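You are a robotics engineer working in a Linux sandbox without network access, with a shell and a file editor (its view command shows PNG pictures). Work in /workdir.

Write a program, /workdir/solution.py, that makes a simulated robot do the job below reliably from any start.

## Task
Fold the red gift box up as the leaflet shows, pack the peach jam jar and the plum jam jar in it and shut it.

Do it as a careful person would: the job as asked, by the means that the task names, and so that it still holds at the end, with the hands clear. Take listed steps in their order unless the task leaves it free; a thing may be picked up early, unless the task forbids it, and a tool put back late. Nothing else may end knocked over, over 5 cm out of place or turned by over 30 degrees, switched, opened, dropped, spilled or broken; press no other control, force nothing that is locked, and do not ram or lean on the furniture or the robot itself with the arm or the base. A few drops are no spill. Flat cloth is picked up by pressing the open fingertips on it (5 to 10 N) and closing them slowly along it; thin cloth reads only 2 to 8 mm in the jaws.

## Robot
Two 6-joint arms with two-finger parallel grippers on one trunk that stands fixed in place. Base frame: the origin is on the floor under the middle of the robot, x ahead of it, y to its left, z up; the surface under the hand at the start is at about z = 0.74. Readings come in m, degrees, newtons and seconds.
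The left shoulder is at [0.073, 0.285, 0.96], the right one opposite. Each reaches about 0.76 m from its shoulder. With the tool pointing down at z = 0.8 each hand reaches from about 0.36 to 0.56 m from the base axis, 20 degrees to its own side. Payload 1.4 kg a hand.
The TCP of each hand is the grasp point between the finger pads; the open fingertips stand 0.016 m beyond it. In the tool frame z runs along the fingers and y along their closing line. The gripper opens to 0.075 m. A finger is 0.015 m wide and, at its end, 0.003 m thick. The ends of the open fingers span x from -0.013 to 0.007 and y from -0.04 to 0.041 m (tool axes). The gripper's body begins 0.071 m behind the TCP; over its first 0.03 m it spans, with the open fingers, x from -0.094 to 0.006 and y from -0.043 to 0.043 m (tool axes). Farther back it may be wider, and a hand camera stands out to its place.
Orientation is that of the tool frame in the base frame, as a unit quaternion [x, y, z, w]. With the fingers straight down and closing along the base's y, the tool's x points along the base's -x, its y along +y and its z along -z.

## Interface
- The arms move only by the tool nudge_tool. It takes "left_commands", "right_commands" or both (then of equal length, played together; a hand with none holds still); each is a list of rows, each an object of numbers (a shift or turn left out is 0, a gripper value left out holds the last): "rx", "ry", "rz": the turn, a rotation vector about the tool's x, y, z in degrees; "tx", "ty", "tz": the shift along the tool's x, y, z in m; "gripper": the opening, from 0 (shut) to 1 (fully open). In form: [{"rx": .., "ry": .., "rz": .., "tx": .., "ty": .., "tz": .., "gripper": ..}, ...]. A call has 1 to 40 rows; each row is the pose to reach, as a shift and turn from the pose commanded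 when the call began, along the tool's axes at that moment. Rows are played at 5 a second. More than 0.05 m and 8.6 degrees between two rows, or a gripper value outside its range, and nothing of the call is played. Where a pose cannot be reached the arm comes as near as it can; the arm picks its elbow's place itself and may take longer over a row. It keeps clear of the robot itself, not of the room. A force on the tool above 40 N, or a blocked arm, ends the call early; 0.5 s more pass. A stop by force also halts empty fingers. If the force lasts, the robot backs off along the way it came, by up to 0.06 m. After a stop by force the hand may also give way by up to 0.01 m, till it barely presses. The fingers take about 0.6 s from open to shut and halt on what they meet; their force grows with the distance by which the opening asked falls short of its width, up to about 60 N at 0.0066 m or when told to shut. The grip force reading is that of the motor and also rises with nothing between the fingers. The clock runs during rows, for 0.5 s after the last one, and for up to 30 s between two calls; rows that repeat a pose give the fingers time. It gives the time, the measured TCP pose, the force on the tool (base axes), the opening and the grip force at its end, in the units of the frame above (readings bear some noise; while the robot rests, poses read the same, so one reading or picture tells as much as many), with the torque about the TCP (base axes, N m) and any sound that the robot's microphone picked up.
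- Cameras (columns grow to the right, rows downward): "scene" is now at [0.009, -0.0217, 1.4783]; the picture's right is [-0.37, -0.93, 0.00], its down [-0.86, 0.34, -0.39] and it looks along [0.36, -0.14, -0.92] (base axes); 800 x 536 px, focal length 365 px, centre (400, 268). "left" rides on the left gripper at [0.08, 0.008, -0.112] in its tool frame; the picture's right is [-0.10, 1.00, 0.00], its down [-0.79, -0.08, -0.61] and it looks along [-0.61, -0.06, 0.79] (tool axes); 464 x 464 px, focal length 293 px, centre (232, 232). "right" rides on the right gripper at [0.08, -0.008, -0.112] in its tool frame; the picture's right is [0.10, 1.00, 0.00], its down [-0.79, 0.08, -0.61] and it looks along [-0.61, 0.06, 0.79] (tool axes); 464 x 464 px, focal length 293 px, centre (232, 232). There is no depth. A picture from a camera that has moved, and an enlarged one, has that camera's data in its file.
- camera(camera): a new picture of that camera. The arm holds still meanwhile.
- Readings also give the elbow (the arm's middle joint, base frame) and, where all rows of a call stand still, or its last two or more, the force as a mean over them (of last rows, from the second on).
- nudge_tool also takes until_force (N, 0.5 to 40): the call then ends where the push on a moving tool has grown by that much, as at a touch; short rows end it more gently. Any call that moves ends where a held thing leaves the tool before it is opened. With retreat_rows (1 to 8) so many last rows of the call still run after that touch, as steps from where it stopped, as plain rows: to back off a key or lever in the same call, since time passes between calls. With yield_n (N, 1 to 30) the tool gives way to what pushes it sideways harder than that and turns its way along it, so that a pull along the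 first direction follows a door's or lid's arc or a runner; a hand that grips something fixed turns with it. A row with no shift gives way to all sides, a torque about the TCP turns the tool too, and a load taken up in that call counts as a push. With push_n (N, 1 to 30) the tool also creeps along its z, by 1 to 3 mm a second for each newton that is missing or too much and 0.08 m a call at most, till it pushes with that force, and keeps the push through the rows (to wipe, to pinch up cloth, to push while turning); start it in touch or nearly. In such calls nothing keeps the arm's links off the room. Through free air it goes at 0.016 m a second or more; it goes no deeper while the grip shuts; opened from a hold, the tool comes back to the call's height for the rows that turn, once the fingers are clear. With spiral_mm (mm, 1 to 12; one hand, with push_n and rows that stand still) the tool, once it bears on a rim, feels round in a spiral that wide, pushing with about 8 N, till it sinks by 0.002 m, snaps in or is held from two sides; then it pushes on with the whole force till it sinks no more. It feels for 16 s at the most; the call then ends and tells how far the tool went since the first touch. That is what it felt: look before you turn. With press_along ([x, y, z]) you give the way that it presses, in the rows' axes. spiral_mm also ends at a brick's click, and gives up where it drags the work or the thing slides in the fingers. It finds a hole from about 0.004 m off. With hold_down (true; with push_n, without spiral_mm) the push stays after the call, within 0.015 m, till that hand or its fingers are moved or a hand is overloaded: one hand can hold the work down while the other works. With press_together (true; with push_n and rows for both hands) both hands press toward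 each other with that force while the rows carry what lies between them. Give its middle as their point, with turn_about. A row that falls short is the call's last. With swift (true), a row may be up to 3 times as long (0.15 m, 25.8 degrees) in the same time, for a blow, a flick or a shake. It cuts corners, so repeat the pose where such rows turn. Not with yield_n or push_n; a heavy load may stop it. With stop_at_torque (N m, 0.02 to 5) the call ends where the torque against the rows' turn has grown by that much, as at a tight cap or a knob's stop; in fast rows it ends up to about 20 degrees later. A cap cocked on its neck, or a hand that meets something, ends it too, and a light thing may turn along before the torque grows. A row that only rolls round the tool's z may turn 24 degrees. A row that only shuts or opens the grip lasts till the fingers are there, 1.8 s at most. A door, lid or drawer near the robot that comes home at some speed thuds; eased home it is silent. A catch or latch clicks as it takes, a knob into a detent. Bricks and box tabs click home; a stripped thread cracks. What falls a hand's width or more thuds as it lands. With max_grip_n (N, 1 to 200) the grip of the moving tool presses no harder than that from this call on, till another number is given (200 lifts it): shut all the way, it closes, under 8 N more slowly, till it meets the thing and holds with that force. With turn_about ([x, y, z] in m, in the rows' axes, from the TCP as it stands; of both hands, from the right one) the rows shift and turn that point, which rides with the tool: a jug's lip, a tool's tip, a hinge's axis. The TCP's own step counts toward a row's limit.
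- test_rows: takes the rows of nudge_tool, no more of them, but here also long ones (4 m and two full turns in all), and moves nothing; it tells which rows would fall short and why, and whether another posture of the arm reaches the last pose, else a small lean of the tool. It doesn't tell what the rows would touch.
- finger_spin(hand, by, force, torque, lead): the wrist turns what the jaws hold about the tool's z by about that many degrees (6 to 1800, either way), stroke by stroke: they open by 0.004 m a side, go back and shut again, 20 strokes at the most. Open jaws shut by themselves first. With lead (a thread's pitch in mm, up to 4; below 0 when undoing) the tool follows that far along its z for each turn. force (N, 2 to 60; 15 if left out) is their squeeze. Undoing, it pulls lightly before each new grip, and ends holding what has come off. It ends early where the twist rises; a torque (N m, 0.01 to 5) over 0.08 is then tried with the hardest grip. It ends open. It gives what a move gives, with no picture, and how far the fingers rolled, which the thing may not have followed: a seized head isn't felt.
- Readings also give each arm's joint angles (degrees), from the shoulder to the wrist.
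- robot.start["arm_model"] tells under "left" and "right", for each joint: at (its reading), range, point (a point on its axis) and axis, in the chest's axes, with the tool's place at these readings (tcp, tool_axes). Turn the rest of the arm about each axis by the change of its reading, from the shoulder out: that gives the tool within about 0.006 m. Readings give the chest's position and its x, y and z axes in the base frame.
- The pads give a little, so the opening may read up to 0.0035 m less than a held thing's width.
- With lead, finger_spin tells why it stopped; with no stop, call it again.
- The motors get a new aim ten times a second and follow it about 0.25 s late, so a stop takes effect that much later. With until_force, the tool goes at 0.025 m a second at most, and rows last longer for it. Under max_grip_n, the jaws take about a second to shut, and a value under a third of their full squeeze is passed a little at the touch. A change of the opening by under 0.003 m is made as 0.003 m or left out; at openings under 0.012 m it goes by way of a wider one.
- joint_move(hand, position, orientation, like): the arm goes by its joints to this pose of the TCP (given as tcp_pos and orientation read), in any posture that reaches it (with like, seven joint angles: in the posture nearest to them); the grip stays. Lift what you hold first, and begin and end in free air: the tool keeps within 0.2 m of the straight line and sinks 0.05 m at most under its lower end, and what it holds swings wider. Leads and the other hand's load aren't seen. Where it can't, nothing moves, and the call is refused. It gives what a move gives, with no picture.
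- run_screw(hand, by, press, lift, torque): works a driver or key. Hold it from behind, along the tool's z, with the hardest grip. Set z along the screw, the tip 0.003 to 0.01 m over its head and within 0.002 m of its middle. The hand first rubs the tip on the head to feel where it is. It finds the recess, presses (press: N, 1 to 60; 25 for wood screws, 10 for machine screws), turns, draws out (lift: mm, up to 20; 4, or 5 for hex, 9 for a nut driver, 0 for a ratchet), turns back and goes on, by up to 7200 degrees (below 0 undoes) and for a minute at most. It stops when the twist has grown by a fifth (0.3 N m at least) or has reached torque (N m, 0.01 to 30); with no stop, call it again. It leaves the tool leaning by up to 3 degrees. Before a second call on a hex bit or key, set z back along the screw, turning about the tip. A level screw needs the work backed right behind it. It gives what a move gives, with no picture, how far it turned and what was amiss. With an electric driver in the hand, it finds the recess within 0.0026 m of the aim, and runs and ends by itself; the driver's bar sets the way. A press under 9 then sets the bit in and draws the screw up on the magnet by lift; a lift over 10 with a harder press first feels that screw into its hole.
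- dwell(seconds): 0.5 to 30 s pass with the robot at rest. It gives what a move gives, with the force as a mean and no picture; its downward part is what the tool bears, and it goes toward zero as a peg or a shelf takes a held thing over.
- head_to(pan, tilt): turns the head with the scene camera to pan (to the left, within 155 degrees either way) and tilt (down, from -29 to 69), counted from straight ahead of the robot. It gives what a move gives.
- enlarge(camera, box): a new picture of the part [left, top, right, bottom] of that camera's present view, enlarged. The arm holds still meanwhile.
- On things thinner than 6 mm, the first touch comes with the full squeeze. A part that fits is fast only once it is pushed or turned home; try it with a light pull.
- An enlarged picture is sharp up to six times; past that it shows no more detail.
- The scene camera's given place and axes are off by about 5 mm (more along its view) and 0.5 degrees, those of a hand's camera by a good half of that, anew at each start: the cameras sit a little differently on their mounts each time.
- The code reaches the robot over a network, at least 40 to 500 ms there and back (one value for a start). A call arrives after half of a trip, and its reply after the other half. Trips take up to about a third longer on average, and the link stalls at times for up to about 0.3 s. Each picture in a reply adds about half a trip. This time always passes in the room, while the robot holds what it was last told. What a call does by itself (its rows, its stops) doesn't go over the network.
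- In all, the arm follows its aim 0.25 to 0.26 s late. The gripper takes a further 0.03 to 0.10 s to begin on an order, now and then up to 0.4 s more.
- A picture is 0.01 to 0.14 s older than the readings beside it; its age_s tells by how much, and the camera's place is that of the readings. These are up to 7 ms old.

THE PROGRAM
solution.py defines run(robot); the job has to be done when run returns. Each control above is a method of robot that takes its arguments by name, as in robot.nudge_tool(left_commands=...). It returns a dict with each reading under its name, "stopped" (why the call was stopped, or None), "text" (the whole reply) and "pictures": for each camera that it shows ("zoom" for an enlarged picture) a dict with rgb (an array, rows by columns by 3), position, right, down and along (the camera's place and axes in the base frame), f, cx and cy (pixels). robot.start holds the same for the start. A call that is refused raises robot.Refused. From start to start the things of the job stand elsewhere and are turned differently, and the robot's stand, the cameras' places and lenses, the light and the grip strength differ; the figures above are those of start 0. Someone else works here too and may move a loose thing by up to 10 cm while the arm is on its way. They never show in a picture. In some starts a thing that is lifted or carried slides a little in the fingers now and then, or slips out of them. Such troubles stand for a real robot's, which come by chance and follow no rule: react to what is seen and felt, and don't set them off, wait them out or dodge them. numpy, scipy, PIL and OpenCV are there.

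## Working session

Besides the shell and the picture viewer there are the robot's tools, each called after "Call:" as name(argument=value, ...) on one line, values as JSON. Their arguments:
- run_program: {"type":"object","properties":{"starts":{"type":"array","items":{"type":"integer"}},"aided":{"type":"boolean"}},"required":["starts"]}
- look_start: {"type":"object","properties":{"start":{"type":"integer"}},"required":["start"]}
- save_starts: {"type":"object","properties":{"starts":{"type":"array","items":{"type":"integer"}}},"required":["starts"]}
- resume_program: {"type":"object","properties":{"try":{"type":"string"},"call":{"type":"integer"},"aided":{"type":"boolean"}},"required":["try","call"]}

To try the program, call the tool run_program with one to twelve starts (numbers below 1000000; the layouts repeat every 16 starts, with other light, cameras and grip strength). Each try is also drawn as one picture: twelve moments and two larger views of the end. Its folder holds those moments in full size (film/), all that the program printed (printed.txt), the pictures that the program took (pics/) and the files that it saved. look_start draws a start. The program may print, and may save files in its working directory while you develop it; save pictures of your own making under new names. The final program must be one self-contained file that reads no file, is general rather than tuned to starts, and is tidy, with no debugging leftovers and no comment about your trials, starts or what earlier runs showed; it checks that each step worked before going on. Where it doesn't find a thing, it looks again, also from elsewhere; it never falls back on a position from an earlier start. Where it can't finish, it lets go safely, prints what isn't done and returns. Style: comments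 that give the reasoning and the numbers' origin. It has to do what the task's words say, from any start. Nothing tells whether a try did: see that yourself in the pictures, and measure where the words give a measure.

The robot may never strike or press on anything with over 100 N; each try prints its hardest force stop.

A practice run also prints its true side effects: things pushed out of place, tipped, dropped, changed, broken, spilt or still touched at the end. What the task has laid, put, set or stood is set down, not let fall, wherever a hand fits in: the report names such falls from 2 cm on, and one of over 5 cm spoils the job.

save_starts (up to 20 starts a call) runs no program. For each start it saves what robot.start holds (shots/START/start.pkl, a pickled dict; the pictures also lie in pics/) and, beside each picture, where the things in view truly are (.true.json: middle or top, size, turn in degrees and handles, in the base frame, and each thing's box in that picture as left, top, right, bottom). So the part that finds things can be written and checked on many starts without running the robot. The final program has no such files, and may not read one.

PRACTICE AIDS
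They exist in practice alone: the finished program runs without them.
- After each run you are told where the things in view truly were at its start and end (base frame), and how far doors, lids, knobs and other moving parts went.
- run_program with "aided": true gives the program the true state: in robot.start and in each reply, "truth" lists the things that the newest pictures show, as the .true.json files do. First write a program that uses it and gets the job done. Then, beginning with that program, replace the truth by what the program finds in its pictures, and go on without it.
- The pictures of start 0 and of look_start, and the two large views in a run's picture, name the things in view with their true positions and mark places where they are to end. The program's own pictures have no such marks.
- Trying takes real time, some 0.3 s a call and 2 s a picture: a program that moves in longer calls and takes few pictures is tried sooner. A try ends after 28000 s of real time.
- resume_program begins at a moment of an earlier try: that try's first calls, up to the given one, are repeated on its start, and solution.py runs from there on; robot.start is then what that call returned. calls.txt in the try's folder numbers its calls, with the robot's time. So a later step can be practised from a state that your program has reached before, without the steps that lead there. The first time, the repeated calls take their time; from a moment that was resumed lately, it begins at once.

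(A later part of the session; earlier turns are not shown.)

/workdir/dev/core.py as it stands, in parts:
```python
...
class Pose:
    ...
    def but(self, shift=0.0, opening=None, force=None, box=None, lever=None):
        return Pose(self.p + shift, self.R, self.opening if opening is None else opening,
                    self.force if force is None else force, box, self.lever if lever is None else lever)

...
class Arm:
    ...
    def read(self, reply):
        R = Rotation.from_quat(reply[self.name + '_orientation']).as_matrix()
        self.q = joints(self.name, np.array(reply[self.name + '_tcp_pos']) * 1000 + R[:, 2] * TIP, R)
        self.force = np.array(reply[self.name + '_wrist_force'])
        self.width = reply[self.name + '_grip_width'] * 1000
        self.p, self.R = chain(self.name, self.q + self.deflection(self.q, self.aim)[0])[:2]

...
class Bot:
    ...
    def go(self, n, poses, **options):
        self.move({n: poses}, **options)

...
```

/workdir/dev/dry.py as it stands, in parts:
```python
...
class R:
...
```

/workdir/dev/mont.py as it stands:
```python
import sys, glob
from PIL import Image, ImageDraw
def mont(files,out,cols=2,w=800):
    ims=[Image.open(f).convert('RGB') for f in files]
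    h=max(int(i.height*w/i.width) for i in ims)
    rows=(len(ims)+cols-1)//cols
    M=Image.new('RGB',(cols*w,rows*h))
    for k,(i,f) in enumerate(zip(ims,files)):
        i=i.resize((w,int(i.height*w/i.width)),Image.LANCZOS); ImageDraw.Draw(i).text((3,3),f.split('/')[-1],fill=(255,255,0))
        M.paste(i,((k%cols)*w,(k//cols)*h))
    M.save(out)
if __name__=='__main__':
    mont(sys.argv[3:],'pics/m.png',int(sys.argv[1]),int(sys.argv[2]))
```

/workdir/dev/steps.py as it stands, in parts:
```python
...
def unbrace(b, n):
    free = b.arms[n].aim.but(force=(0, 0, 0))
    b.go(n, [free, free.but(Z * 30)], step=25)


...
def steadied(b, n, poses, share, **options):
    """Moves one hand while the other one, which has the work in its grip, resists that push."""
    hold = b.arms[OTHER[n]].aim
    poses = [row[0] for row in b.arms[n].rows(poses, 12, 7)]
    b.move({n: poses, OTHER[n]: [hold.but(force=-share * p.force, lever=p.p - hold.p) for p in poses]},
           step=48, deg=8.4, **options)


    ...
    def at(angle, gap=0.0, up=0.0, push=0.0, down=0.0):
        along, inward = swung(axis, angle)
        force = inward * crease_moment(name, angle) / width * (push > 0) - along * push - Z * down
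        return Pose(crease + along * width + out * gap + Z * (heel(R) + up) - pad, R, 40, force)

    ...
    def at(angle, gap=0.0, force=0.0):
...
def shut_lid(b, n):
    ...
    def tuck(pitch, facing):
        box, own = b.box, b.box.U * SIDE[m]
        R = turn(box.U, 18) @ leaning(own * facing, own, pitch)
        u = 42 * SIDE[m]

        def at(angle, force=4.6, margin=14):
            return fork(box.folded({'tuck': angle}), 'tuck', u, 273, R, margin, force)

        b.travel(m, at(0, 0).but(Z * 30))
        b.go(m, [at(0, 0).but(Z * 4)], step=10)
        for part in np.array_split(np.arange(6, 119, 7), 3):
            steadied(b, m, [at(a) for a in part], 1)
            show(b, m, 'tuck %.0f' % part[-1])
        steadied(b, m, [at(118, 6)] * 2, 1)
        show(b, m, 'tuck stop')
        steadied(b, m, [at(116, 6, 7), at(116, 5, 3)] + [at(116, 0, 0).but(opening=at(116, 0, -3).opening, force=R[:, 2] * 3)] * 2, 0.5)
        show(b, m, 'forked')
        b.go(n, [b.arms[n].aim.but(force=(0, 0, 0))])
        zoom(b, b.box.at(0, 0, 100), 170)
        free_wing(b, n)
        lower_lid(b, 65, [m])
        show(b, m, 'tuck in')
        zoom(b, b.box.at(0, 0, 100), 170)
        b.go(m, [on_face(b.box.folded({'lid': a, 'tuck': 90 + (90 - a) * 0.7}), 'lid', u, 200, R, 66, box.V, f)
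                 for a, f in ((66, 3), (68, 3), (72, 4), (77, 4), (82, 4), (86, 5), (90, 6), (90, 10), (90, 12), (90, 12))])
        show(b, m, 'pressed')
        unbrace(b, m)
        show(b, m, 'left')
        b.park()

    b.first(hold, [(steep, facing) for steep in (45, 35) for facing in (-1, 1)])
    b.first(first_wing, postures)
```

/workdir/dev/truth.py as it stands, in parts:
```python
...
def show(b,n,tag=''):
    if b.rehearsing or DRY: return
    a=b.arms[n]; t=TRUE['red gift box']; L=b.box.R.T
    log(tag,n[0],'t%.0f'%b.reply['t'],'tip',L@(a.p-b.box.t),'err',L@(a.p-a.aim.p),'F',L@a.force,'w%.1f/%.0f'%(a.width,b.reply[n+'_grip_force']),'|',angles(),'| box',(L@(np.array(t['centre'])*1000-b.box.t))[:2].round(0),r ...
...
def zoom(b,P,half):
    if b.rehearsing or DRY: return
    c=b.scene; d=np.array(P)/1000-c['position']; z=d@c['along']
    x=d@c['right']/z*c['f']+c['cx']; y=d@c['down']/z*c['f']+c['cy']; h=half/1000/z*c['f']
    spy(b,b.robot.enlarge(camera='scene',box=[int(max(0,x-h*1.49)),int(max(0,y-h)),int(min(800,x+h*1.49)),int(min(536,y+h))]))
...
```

```bash
cd /workdir && cat dev/truth.py dev/m1.py dev/m2.py dev/m3.py dev/dry.py dev/mk.sh dev/l.sh
```

```text
# ---------------------------------------------------------------- DEV: truth and log
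import os, time, pickle
np.set_printoptions(precision=1, suppress=True, linewidth=200)
CAL={2:{'right':[-.8,-.35,-.2,1.1,-.29,2.1],'left':[.54,-.6,-.1,-.3,2.03,2.33]},13:{'right':[-.33,-.2,-.7,.75,.75,.58],'left':[.3,-2.3,2,-3.63,-.33,-1.53]}}
LOG=open('log.txt','w'); T0=time.time(); DRY=False; TRUE={}; ANG={}; FRESH=set()
def log(*a): print(*a,file=LOG); LOG.flush()
def trace(b,step,option,why):
    if '<lambda>' in step.__qualname__ and 'travel' in step.__qualname__: return
    if not why or (DRY and not b.rehearsing): log('   no' if why else 'FIT',step.__qualname__.replace('.<locals>',''),[o if isinstance(o,str) else np.round(o[:,2] if np.ndim(o)==2 else o,2).tolist() if isinstance(o,(int,float,tuple,np.ndarray,np.number)) else '.' for o in option],why or '')
def spy(b,r):
    FRESH.clear()
    for t in r.get('truth',[]):
        k=t['name'].replace('red gift box ',''); TRUE[k]=t
        if 'now' in t:
            k=k.replace('wall top','top').replace(' wall','').replace('lid wing','wing').replace(' flap',''); ANG[k]=t['now']; FRESH.add(k)
    extra=[l for l in r.get('text','').split('\n') if l and not l.startswith(('left_','right_','chest','head','t:','left joints','right joints','stops so far'))]
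    if extra and 'nudge' not in extra[0] and not r.get('pictures'): log('  TEXT',extra)
def angles(): return ' '.join('%s=%.0f'%(''.join(w[0] for w in k.split()).upper() if ' ' in k else k,ANG[k]) for k in sorted(FRESH) if abs(ANG[k])>1.6)
def show(b,n,tag=''):
    if b.rehearsing or DRY: return
    a=b.arms[n]; t=TRUE['red gift box']; L=b.box.R.T
    log(tag,n[0],'t%.0f'%b.reply['t'],'tip',L@(a.p-b.box.t),'err',L@(a.p-a.aim.p),'F',L@a.force,'w%.1f/%.0f'%(a.width,b.reply[n+'_grip_force']),'|',angles(),'| box',(L@(np.array(t['centre'])*1000-b.box.t))[:2].round(0),round(wrap(t['yaw']-b.box.yaw)),t['tilt'])
def from_truth(b):
    t=TRUE['red gift box']; c=np.array(t['centre'])*1000
    b.box=(b.box or Box(np.eye(3),(0,0,0))).placed(c[0],c[1],t['yaw']).folded(ANG)
def look(b):
    if b.rehearsing or DRY: return
    r=b.robot.camera(camera='scene'); b.scene=r['pictures']['scene']; spy(b,r); from_truth(b)
def zoom(b,P,half):
    if b.rehearsing or DRY: return
    c=b.scene; d=np.array(P)/1000-c['position']; z=d@c['along']
    x=d@c['right']/z*c['f']+c['cx']; y=d@c['down']/z*c['f']+c['cy']; h=half/1000/z*c['f']
    spy(b,b.robot.enlarge(camera='scene',box=[int(max(0,x-h*1.49)),int(max(0,y-h)),int(min(800,x+h*1.49)),int(min(536,y+h))]))
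def begin(robot,room=715):
    b=Bot(Counted(robot)); start=startno(); room=[590,780,720,620,720,760,625,670,750,600,740,710,770,720,690,680][start%16]
    for n,a in b.arms.items(): a.offsets=np.array(CAL.get(start,CAL[2])[n]); a.read(robot.start); a.settle()
    spy(b,robot.start); b.room=room
    if DRY: from_truth(b)
    b.park()
    if not DRY:
        b.anchor('left'); b.anchor('right'); b.robot.head_to(pan=0,tilt=60); look(b)
    b.jars={k.split()[0]:np.array([*(np.array(t['centre'][:2])*1000),TABLE]) for k,t in TRUE.items() if 'jar' in k}
    return b
def glance(b,name):
    if b.rehearsing or DRY: return
    if name in FRESH: b.box=b.box.folded({name:ANG[name]})
class Counted:
    def __init__(s,robot,n=0): s._r,s.n,s.start=robot,n,robot.start; s.Refused=getattr(robot,'Refused',Exception)
    def __getattr__(s,k):
        def f(**kw):
            r=getattr(s._r,k)(**kw); s.n+=1; return r
        return f
def startno(): return int(os.getcwd().split('start')[-1]) if 'start' in os.getcwd() else int(os.environ.get('ST',2))
def checkpoint(b,tag):
    if DRY: log('--',tag,b.box.t[:2].round(0),round(b.box.yaw),{k:round(b.box[k]) for k in PANEL if abs(b.box[k])>1}); return
    d={k:v for k,v in vars(b).items() if k not in('robot','reply')}; os.makedirs('/workdir/dev/ck',exist_ok=True)
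    pickle.dump(({k:([dict(vars(a),aim=vars(a.aim)) for a in v.values()] if k=='arms' else (v.R,v.t,v.angles) if k=='box' else v) for k,v in d.items()},b.robot.n,TRUE,ANG),open(f'/workdir/dev/ck/{startno()}_{tag}.pkl','wb'))
    log('CHECKPOINT',tag,os.path.basename(os.getcwd()),'call',b.robot.n,'t',b.reply['t'],'|',b.box.t[:2].round(0),round(b.box.yaw),angles())
def resume(robot,tag):
    d,n,t,a=pickle.load(open(f'/workdir/dev/ck/{startno()}_{tag}.pkl','rb')); b=Bot(Counted(robot,n)); TRUE.update(t); ANG.update(a)
    for k,v in d.items():
        if k=='arms':
            for arm,st in zip(b.arms.values(),v): vars(arm).update(st,aim=Pose(**st['aim']))
        else: setattr(b,k,Box(*v) if k=='box' else v)
    return b
def run(robot):
    if DRY: return main(robot)
    try: main(robot)
    except Exception as e:
        import traceback; log('ERROR',repr(e),[(f.name,f.lineno) for f in traceback.extract_tb(e.__traceback__) if f.name!='first'])
        robot.camera(camera='scene')
def stepwise(k):
    """dev: braced moves are played in pieces of k rows with a log line each"""
    old=braced
    def f(b,n,poses,**o):
        for i in range(0,len(poses),k):
            old(b,n,poses[i:i+k],**o); show(b,n,'   . ff%s'%(b.box.R.T@b.arms[n].aim.force))
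    globals()['braced']=f


def main(robot):
    b = begin(robot)
    clear_jars(b); look(b); checkpoint(b,'jars')
    try:
        raise_front(b)
    except Unfit:
        for side in SIDE:
            try: raise_back_ear(b, side); break
            except Unfit: pass
        checkpoint(b,'ear')
        slide(b, max(360, b.room-370), 0, 0 if abs(b.box.yaw) < 90 else 180); checkpoint(b,'side')
        raise_front(b)
    if DRY: b.box=b.box.folded({'left front ear':-34,'right front ear':-34})
    checkpoint(b,'front')
    slide(b, max(380, b.room-370), 0, -90); checkpoint(b,'square')
    for side in SIDE: turn_front_ear(b, side)
    checkpoint(b,'fears')
    for side in SIDE: raise_back_ear(b, side)
    checkpoint(b,'bears')


def main(robot):
    b = resume(robot,'square'); look(b); b.box=b.box.folded({'front':85})
    for side in SIDE: turn_front_ear(b, side)
    checkpoint(b,'fears')
    for side in SIDE: raise_back_ear(b, side)
    checkpoint(b,'bears')
    m=raise_back(b,380); checkpoint(b,'back')
    roll_side(b,OTHER[m]); checkpoint(b,'side1')
    unpinch(b,m); b.park(m); look(b); checkpoint(b,'side1b')
    roll_side(b,m); checkpoint(b,'side2')


def main(robot):
    b = resume(robot,'packed')
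    shut_lid(b,'right'); look(b); zoom(b,b.box.at(0,0,40),120); checkpoint(b,'shut')
import sys,pickle,json,os,collections,traceback,time,numpy as np
src=open('/workdir/solution.py').read(); os.makedirs(f'/tmp/d{os.getpid()}'); os.chdir(f'/tmp/d{os.getpid()}'); G={}; exec(compile(src,'/workdir/solution.py','exec'),G); G['DRY']=True
N=os.environ['ST']=sys.argv[1] if len(sys.argv)==2 else '2'
st=pickle.load(open(f'/workdir/shots/{N}/start.pkl','rb')); st['truth']=list({t['name']:t for f in('scene','left','right') for t in json.load(open(f'/workdir/shots/{N}/pics/000_{f}.true.json'))['things']}.values())
if len(sys.argv)>2:
    x,y,a=map(float,sys.argv[1:4]); st['truth'][0].update(centre=[x/1000,y/1000,.741],yaw=a); st['truth']=[t for t in st['truth'] if 'jar' not in t['name']]
class R:
    start=st; rows=0; calls=0
    def nudge_tool(s,**kw):
        for k,v in kw.items():
            if k.endswith('commands'):
                A=np.array([[0]*6]+[[r[c] for c in('tx','ty','tz','rx','ry','rz')] for r in v]); Rt=G['Rotation'].from_rotvec(A[:,3:],degrees=True)
                d=np.linalg.norm(np.diff(A[:,:3],axis=0),axis=1).max(); a=np.degrees((Rt[:-1].inv()*Rt[1:]).magnitude()).max()
                if d>.05 or a>8.6: print('ROW TOO LONG',d,a)
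        R.rows+=len(v) if isinstance(v,list) else max(len(x) for x in kw.values() if isinstance(x,list)); R.calls+=1
G['Bot'].note=lambda s,r,moved=():None

if os.environ.get('WHY'):
    old=G['Bot'].check
    def chk(b,state,moving,box,touch):
        try: old(b,state,moving,box,touch)
        except G['Unfit'] as e:
            fr=[f for f in traceback.extract_stack() if f.filename.endswith('solution.py')]
            if os.environ['WHY'] in [f.name for f in fr]:
                msg=''
                for n in moving:
                    pose,q,cmd=state[n]; c,r=G['shape'](n,*q,pose.opening); k0=touch
                    if str(e)=='box':
                        d=(box.distance(c)-r)[k0:]; i=d.argmin()+k0; R,t=box.frames(); loc=(c[i]-t[:,None])@R
                        bes=(loc[...,:2]@G['SIDES'][...,:2].transpose(0,2,1)-G['SIDES'][:,None,:,2]).max(2); ab=np.abs(loc[...,2]-1.5)-1.5
                        j=np.hypot(np.maximum(bes,0),np.maximum(ab,0)).argmin()
                        msg+=' %s ball%d %s d=%.1f %s'%(n,i,(pose.R.T@(c[i]-pose.p)).round(0),d.min(),G['PANELS'][j][0])
                    if str(e)=='joint limit': msg+=' %s %s'%(n,cmd.round(0))
                    if str(e)=='table': i=(c[:,2]-r)[k0:].argmin()+k0; msg+=' ball%d z=%.0f'%(i,c[i,2]-r[i]-740)
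                    if str(e)=='wrist load': msg+=' %s'%(cmd-q).round(0)
                    if str(e)=='own body': c,r=G['shape'](n,*cmd,pose.opening); dd=(np.hypot(np.maximum(c[:-9,0]-158,0),np.maximum(c[:-9,2]-888,0))-.85*r[:-9]); msg+=' ball%d %s %.0f'%(dd.argmin(),c[dd.argmin()].round(0),dd.min())
                    msg+=' tip %s'%(box.R.T@(pose.p-box.t)).round(0)
                if str(e)=='other arm':
                    (a,ra),(bb,rb)=[G['shape'](n,*state[n][1],state[n][0].opening) for n in state]; D=np.linalg.norm(a[:,None]-bb,axis=2)-ra[:,None]-rb
                    msg+=' balls %s d=%.0f'%(np.unravel_index(D.argmin(),D.shape),D.min())
                print('WHY',b.rehearsing,e,msg,[(f.name,f.lineno) for f in fr if f.name not in('first','run','main','go','move','<lambda>','<module>')][-2:],{k:round(box[k]) for k in G['PANEL'] if 'outer' in k or 'inner' in k or k in('lid','back','tuck') if abs(box[k])>1})
            raise
    G['Bot'].check=chk
t0=time.time()
try: G['run'](R())
except Exception as e: print('Error',repr(e),[f.name for f in traceback.extract_tb(e.__traceback__) if f.name not in('first','<module>')][:8],traceback.extract_tb(e.__traceback__)[-1].lineno)
L=open('log.txt').read().split('\n'); c=collections.Counter()
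for l in L:
    if l.startswith('   no'): c[l.split()[1]+':'+l.split('] ')[-1]]+=1
    else:
        if c: print('    no',dict(c)); c.clear()
        print(l[:170])
print('rows',R.rows,'calls',R.calls,'sim~',R.rows*.2+R.calls*.9,'cpu %.0f'%(time.time()-t0))
#!/bin/bash
cd /workdir; cat dev/core.py dev/truth.py dev/steps.py dev/$1.py > solution.py
#!/bin/bash
# log of run $1 (default newest), lines from $2
cd /workdir; for d in $(ls -d runs/${1:-$(ls runs | tail -1 | cut -c1-3)}_*); do echo $d; grep -v '^FIT.*lambda' $d/log.txt | tail -n ${2:-100} | sed 's/  */ /g; s/\[ /[/g' | cut -c1-190; done
```

```bash
cd /workdir && dev/l.sh 056 60; ls runs/056_start2 runs/056_start2/pics | head -40; tail -5 runs/056_start2/calls.txt | cut -c1-200
```

```text
runs/056_start2
FIT shut_lid.hold [45, -1] 
pinched l t571 tip [-66.1 60. 151. ] err [-0.1 -0.7 1. ] F [-0.4 -2.1 0.4] w2.0/56 | back=89 front=89 LFE=90 LI=99 LO=90 LT=81 lid=-2 RI=98 RT=81 | box [0. 0.] 0 0
FIT shut_lid.first_wing [40, -1] 
wing 28 r t579 tip [123.4 54.1 132.2] err [-0.4 -1.9 -2.9] F [0.4 2.6 -0.8] w33.3/0 | back=89 LI=99 LO=90 LT=81 lid=-2 RFE=90 RI=98 RO=90 RT=81 RW=31 | box [-0. 1.] -1 0
wing 58 r t580 tip [109. 43.9 133.7] err [-1.4 -3. -1.7] F [2.4 3.6 -0.1] w51.3/0 | back=89 LI=99 LO=90 LT=81 lid=-2 RFE=90 RI=98 RO=90 RT=81 RW=63 | box [-0. 1.] -1 0
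wing 88 r t583 tip [86.4 40.8 134.9] err [-2.2 -1.4 -0.7] F [1.2 0.3 -1.6] w61.5/0 | back=89 LI=99 LO=90 LT=81 RFE=90 RI=98 RO=90 RT=81 RW=92 | box [-0. 1.] -1 0
wing 112 r t584 tip [69. 43.1 136.6] err [-1.1 -0.2 1. ] F [0.4 -2. -0.8] w56.4/0 | back=89 LI=99 LO=90 LT=81 RFE=90 RI=98 RO=90 RT=81 RW=116 | box [-0. 1.] 0 0
wing 136 r t585 tip [53. 41.4 136.5] err [-0.2 -2.8 0.9] F [1.7 -2.1 1.5] w35.0/0 | back=89 LI=99 LO=90 LT=81 lid=-2 RFE=90 RI=98 RO=90 RT=81 RW=138 | box [1. 2.] 0 0
wing 160 r t587 tip [43.2 47.4 136.5] err [2.1 -4.6 1.2] F [1.4 -1.1 0.5] w19.4/0 | back=90 LI=99 LO=90 LT=81 lid=-2 RFE=90 RI=98 RO=90 RT=81 RW=160 | box [-0. 1.] 0 0
wing flat r t589 tip [42.4 53.4 136.1] err [2.4 -3.2 1. ] F [2.5 -4. 0.8] w8.2/44 | back=90 LI=99 LO=90 LT=81 lid=-2 RFE=90 RI=98 RO=90 RT=81 RW=172 | box [-0. 1.] 0 0
FIT shut_lid.second_wing [30, -1] 
wing 29 l t597 tip [-122.5 54.6 132.6] err [0.9 -0.8 -2.5] F [-1.6 2.6 -0.5] w34.3/0 | back=90 LFE=90 LI=99 LO=90 LT=81 LW=39 RI=98 RO=90 RT=81 RW=172 | box [-2. 3.] -1 0
wing 59 l t599 tip [-107.2 43.3 133.3] err [1.9 -3.2 -2.2] F [-0.4 0.6 0.2] w52.0/0 | back=89 LFE=90 LI=99 LO=90 LT=81 LW=69 RI=98 RO=90 RT=81 RW=172 | box [-3. 4.] -1 0
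wing 89 l t601 tip [-84.1 41.1 134.6] err [2.9 -1.1 -1.1] F [-1.1 0.2 0.7] w62.2/0 | back=89 LFE=90 LI=99 LO=90 LT=81 LW=94 RI=98 RO=90 RT=81 RW=172 | box [-3. 5.] -1 0
wing 113 l t602 tip [-67.5 42.7 135.5] err [1.1 -0.7 -0.1] F [-1.5 -0.7 0.3] w55.1/0 | back=90 LFE=90 LI=99 LO=90 LT=81 LW=113 RI=98 RO=90 RT=81 RW=172 | box [-3. 5.] -1 0
wing 137 l t603 tip [-58.4 48.1 134.9] err [-6.3 3.4 -0.7] F [-3.5 0.1 -0.5] w31.6/1 | back=90 LFE=90 LI=99 LO=90 LT=81 LW=134 RI=98 RO=90 RT=81 RW=172 | box [-3. 4.] -1 0
wing 161 l t605 tip [-52.5 58.2 134.1] err [-11.8 5.7 -1.2] F [-4.3 0.1 0.3] w17.7/1 | back=90 LFE=90 LI=99 LO=90 LT=81 LW=154 lid=-2 RI=98 RO=90 RT=81 RW=172 | box [2. 6.] -1 0
wing flat l t606 tip [-51.8 61.2 133.7] err [-11.8 4.6 -1.4] F [-6.4 -1.9 0. ] w6.1/46 | back=90 LFE=90 LI=99 LO=90 LT=81 LW=172 RI=98 RO=90 RT=81 RW=172 | box [3. 5.] -1 0
lowered r t610 tip [46.7 6.9 112.8] err [6.7 -1.1 0.4] F [7.4 -0.3 1.9] w8.2/46 | LFE=90 LI=99 LO=90 LT=81 LW=172 lid=45 RFE=90 RI=98 RO=90 RT=81 RW=172 | box [6. 7.] 0 0
wing free l t612 tip [-113.6 6.7 109.3] err [1.4 -1.3 -3.1] F [0. -0.2 -0.8] w19.7/0 | LFE=90 LI=99 LO=90 LT=81 LW=100 lid=45 RFE=90 RI=98 RO=90 RT=81 RW=172 | box [1. 8.] -1 0
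FIT shut_lid.tuck [15, 1] 
tuck 41 l t624 tip [-42.3 -41.8 157.5] err [-0.3 -3.2 -0.5] F [-0. 0.1 5.3] w42.5/0 | back=91 front=90 LFE=90 LT=81 LW=100 lid=46 RFE=90 RI=98 RO=90 RT=81 RW=172 tuck=41 | box [-2. 7.] 0 0
tuck 83 l t626 tip [-45. -28.2 130.6] err [-3. -4.1 -2.9] F [-0.5 -2.6 3.5] w59.5/1 | back=91 front=90 LFE=90 LT=81 LW=100 lid=46 RFE=90 RI=98 RO=90 RT=81 RW=172 tuck=78 | box [-2. 7.] -1 1
tuck 118 l t628 tip [-47.5 -10.8 116.4] err [-5.5 -3.7 -2.2] F [-1.7 -3.8 -0.2] w56.8/2 | LFE=90 LI=99 LO=90 LT=81 LW=100 lid=45 RFE=90 RI=98 RO=90 RT=81 RW=172 tuck=105 | box [-1. 7.] -4 0
tuck stop l t629 tip [-49.2 -5.8 115.8] err [-7.2 1.3 -2.8] F [0.2 -4.1 -0.1] w56.8/2 | LFE=90 LI=99 LO=90 LT=81 LW=100 lid=44 RFE=90 RI=98 RO=90 RT=81 RW=172 tuck=113 | box [-2. 5.] -6 0
forked l t631 tip [-44.8 -6.5 120. ] err [-2.8 9.2 3.3] F [-0.8 0.8 3.1] w39.4/11 | LFE=90 LI=99 LO=90 LT=81 LW=100 lid=44 RFE=90 RI=98 RO=90 RT=81 RW=172 tuck=115 | box [-2. 8.] -7 0
 TEXT ['stopped in row 7 (left hand): the held thing left the tool; the commanded pose is now the measured one']
ERROR Failed('stopped in row 7 (left hand): the held thing left the tool; the commanded pose is now the measured one') [('run', 557), ('main', 1136), ('shut_lid', 1131), ('first_wing', 1090)
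runs/056_start2:
calls.txt
film
film.png
log.txt
pics
printed.txt
solution.py

runs/056_start2/pics:
268_zoom.json
268_zoom.png
281_zoom.json
281_zoom.png
293_zoom.json
293_zoom.png
295_zoom.json
295_zoom.png
306_zoom.json
306_zoom.png
308_scene.json
308_scene.png
253 631.4 s nudge_tool
254 632.2 s nudge_tool
255 632.3 s enlarge
256 634.2 s nudge_tool
257 634.2 s camera
```

View /workdir/start0/pics/000_scene.png

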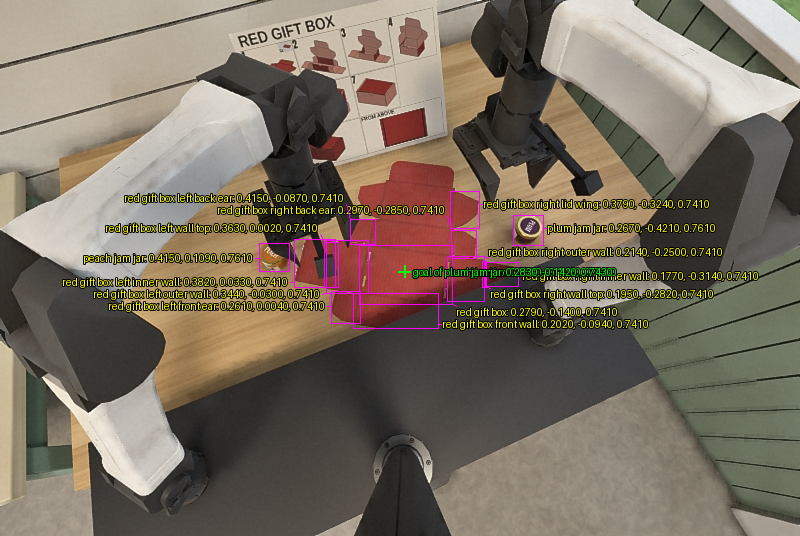

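```bash
cd /workdir && python3 dev/mont.py 2 700 runs/056_start2/pics/295_zoom.png runs/056_start2/pics/306_zoom.png && ls runs/056_start2/film
```

```text
00_563s.png
01_563s.png
02_593s.png
03_593s.png
04_593s.png
05_626s.png
06_626s.png
07_634s.png
08_634s.png
09_634s.png
10_634s.png
11_634s.png
```

View /workdir/pics/m.png

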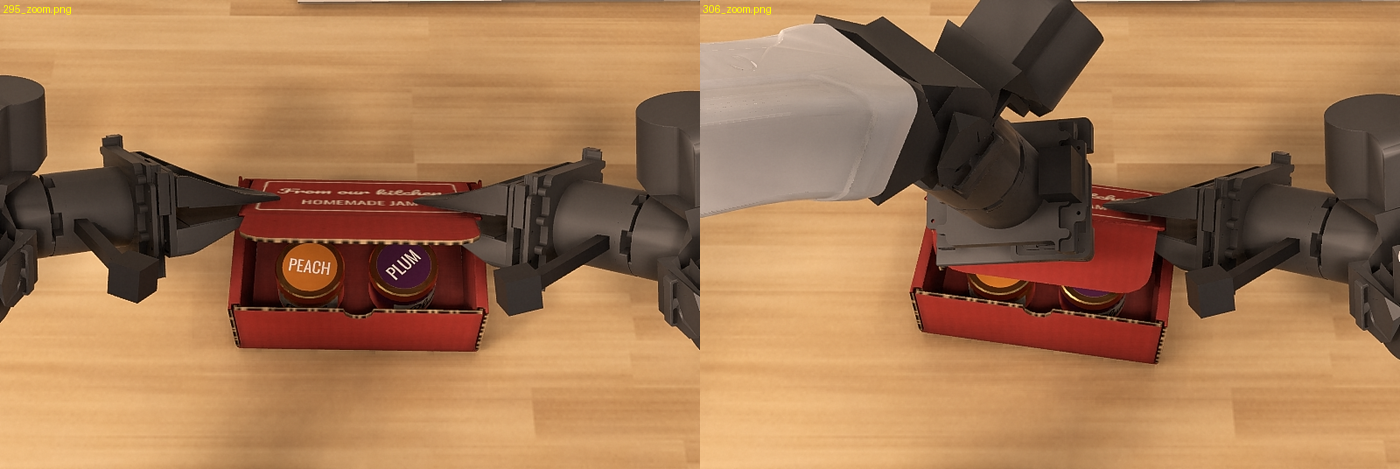

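```bash
cd /workdir && python3 - <<'E'
s=open('dev/steps.py').read()
s=s.replace("""        steadied(b, m, [at(116, 6, 7), at(116, 5, 3)] + [at(116, 0, 0).but(opening=at(116, 0, -3).opening, force=R[:, 2] * 3)] * 2, 0.5)
""","""        steadied(b, m, [at(116, 6, 7), at(116, 5, 4)] + [at(116, 0, 2).but(force=R[:, 2] * 2)] * 2, 0.5)
""")
s=s.replace("""        show(b, m, 'pressed')
        unbrace(b, m)
""","""        show(b, m, 'pressed')
        zoom(b, b.box.at(0, 0, 70), 170)
        b.go(m, [b.arms[m].aim] * 10)
        show(b, m, 'pressed')
        unbrace(b, m)
""")
open('dev/steps.py','w').write(s)
E
dev/mk.sh m3; export OMP_NUM_THREADS=1; python3 dev/dry.py 2 | tail -20
```

```text
FIT shut_lid.hold [45, -1] 
    no {'shut_lid.first_wing:joint limit': 1, 'shut_lid.first_wing:box': 1}
FIT shut_lid.first_wing [40, -1] 
FIT shut_lid.second_wing [30, -1] 
FIT shut_lid.tuck [15, 1] 
-- shut [407.   5.] -91 {'front': 89, 'back': 89, 'lid': 90, 'tuck': 90, 'left front ear': 90, 'left back ear': 90, 'left outer': 90, 'left top': 81, 'left inner': 99, 'l

rows 299 calls 39 sim~ 94.9 cpu 2
```

Call:
resume_program(try="053_start2", call=219, aided=true)

```text
start 2: the program ran to its end; ended at 655 s after 47 calls; force stops 0; side effects: none; picture: runs/057_start2/film.png
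truly, at the start (base frame, m): red gift box middle [0.408, -0.059, 0.741], turned -94.0 degrees; peach jam jar middle [0.488, 0.273, 0.761], turned -65.0 degrees; red gift box inside top [0.412, -0.059, 0.743], turned -94.0 degrees; plum jam jar middle [0.243, -0.339, 0.761], turned -74.0 degrees; red gift box right front ear middle [0.312, -0.168, 0.741], turned to -0.0 degrees (shut 90.0, open 0.0); red gift box right wall top middle [0.397, -0.223, 0.741], turned to 0.0 degrees (shut 90.0, open 0.0); red gift box right inner wall middle [0.395, -0.26, 0.741], turned to 0.0 degrees (shut 90.0, open 0.0); red gift box right outer wall middle [0.4, -0.186, 0.741], turned to -0.0 degrees (shut 90.0, open 0.0); red gift box right back ear middle [0.489, -0.179, 0.741], turned to 0.0 degrees (shut 90.0, open 0.0); red gift box front wall middle [0.318, -0.053, 0.741], turned to 0.0 degrees (shut 90.0, open 0.0); red gift box back wall middle [0.498, -0.064, 0.741], turned to -0.0 degrees (shut 90.0, open 0.0); red gift box right lid wing middle [0.58, -0.177, 0.741], turned to 0.0 degrees (shut 90.0, open 0.0); red gift box left front ear middle [0.326, 0.062, 0.741], turned to -0.0 degrees (shut 90.0, open 0.0); red gift box lid middle [0.587, -0.07, 0.741], turned to -0.0 degrees (shut 90.0, open 0.0); red gift box left outer wall middle [0.416, 0.069, 0.741], turned to -0.0 degrees (shut 90.0, open 0.0); red gift box left back ear middle [0.504, 0.051, 0.741], turned to 0.0 degrees (shut 90.0, open 0.0)
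truly, at the end (base frame, m): red gift box middle [0.409, 0.008, 0.741], turned -95.0 degrees; red gift box left wall top middle [0.417, 0.097, 0.81], turned to 80.6 degrees (shut 90.0, open 0.0); red gift box left front ear middle [0.385, 0.1, 0.774], turned to 89.5 degrees (shut 90.0, open 0.0); red gift box right wall top middle [0.402, -0.082, 0.81], turned to 81.0 degrees (shut 90.0, open 0.0); red gift box left outer wall middle [0.417, 0.101, 0.776], turned to 89.7 degrees (shut 90.0, open 0.0); red gift box right front ear middle [0.37, -0.08, 0.774], turned to 89.5 degrees (shut 90.0, open 0.0); red gift box right outer wall middle [0.402, -0.086, 0.776], turned to 89.7 degrees (shut 90.0, open 0.0); red gift box left inner wall middle [0.417, 0.094, 0.777], turned to 98.7 degrees (shut 90.0, open 0.0)
truly, parts that move: red gift box right front ear turns from 90 (shut) to 0 (open) degrees: -0 at the start, -0 to 89.5 on the way, 89.5 at the end; red gift box right wall top turns from 90 (shut) to 0 (open) degrees: 0 at the start, 0 to 81 on the way, 81 at the end; red gift box right inner wall turns from 90 (shut) to 0 (open) degrees: 0 at the start, 0 to 98.3 on the way, 98.3 at the end; red gift box right outer wall turns from 90 (shut) to 0 (open) degrees: -0 at the start, -0 to 89.7 on the way, 89.7 at the end; red gift box right back ear turns from 90 (shut) to 0 (open) degrees: 0 at the start, 0 to 0 on the way, 0 at the end; red gift box front wall turns from 90 (shut) to 0 (open) degrees: 0 at the start, 0 to 89.5 on the way, 89.3 at the end; red gift box back wall turns from 90 (shut) to 0 (open) degrees: -0 at the start, -0 to 91.1 on the way, 90.9 at the end; red gift box right lid wing turns from 90 (shut) to 0 (open) degrees: 0 at the start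, -1 to 172 on the way, 103.2 at the end
```

```bash
cd /workdir && dev/l.sh 057 12; ls runs/057_start2/pics/*.png; python3 dev/mont.py 2 700 $(ls runs/057_start2/pics/*zoom.png | tail -4)
```

```text
runs/057_start2
FIT shut_lid.tuck [15, 1] 
tuck 41 l t625 tip [-41.3 -41.2 157.7] err [0.7 -2.6 -0.2] F [0.9 0.7 4.9] w42.2/0 | back=91 front=90 LFE=90 LT=81 LW=100 lid=46 RFE=90 RI=98 RO=90 RT=81 RW=172 tuck=42 | box [-4. 5.] -1 0
tuck 83 l t627 tip [-43.9 -27.9 131.2] err [-1.9 -3.8 -2.3] F [-0.9 -3.8 3.4] w57.8/1 | back=91 front=90 LFE=90 LT=81 LW=100 lid=45 RFE=90 RI=98 RO=90 RT=81 RW=172 tuck=79 | box [-4. 5.] -1 
tuck 118 l t629 tip [-46. -10.2 117.5] err [-4. -3.1 -1.1] F [-1.2 -3.9 -0.7] w58.5/2 | LFE=90 LI=99 LO=90 LT=81 LW=100 lid=44 RFE=90 RI=98 RO=90 RT=81 RW=172 tuck=106 | box [-3. 6.] -4 0
tuck stop l t630 tip [-47.6 -6.4 118. ] err [-5.6 0.7 -0.7] F [0.3 -4. 0. ] w55.8/2 | LFE=90 LI=99 LO=90 LT=81 LW=100 lid=43 RFE=90 RI=98 RO=90 RT=81 RW=172 tuck=114 | box [-3. 6.] -5 1
forked l t633 tip [-42.9 -7.3 118.9] err [-0.9 7.3 1.8] F [-0.7 0.6 1.3] w43.5/2 | LFE=90 LI=99 LO=90 LT=81 LW=100 lid=44 RFE=90 RI=98 RO=90 RT=81 RW=172 tuck=113 | box [-2. 7.] -7 0
wing free r t637 tip [115.4 8.5 110.8] err [0.4 0.5 -1.7] F [-1. -0.9 -2.1] w20.1/0 | LFE=90 LI=99 LO=90 LT=81 LW=100 lid=44 RFE=90 RI=98 RO=90 RT=81 RW=103 tuck=112 | box [-1. 8.] -7 0
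tuck in l t638 tip [-42.9 -19.9 94.8] err [-0.9 5.8 2.3] F [0.1 1.7 2.9] w43.5/3 | front=90 LFE=90 LI=99 LO=90 LT=81 LW=100 lid=62 RI=98 RO=90 RT=81 RW=103 tuck=110 | box [-1. 8.] -7 0
pressed l t642 tip [-42.6 -51.1 61.3] err [-0.6 -0.6 -2.2] F [0.7 -1.7 12.3] w66.6/1 | front=89 LI=99 LO=90 LT=81 LW=100 lid=92 RFE=90 RI=98 RO=90 RT=81 RW=103 tuck=88 | box [-3. 2.] -4 0
pressed l t644 tip [-42.7 -51.1 61.3] err [-0.7 -0.5 -2.1] F [0.9 0.3 12. ] w66.6/1 | front=89 LI=99 LO=90 LT=81 LW=100 lid=92 RFE=90 RI=98 RO=90 RT=81 RW=103 tuck=88 | box [-3. 2.] -4 0
left l t646 tip [-42.8 -51. 90.8] err [-0.8 -0.4 -2.7] F [-0.9 -0.8 -0.4] w66.3/0 | front=89 LI=99 LO=90 LT=81 LW=100 lid=92 RFE=90 RI=98 RO=90 RT=81 RW=103 tuck=88 | box [-3. 2.] -4 0
CHECKPOINT shut 057_start2 call 266 t 654.6 | [409. 8.] -95 LFE=90 LI=99 LO=90 LT=81 RFE=90 RO=90 RT=81
runs/057_start2/pics/268_zoom.png
runs/057_start2/pics/281_zoom.png
runs/057_start2/pics/293_zoom.png
runs/057_start2/pics/295_zoom.png
runs/057_start2/pics/306_zoom.png
runs/057_start2/pics/309_zoom.png
runs/057_start2/pics/311_zoom.png
runs/057_start2/pics/316_scene.png
runs/057_start2/pics/317_zoom.png
```

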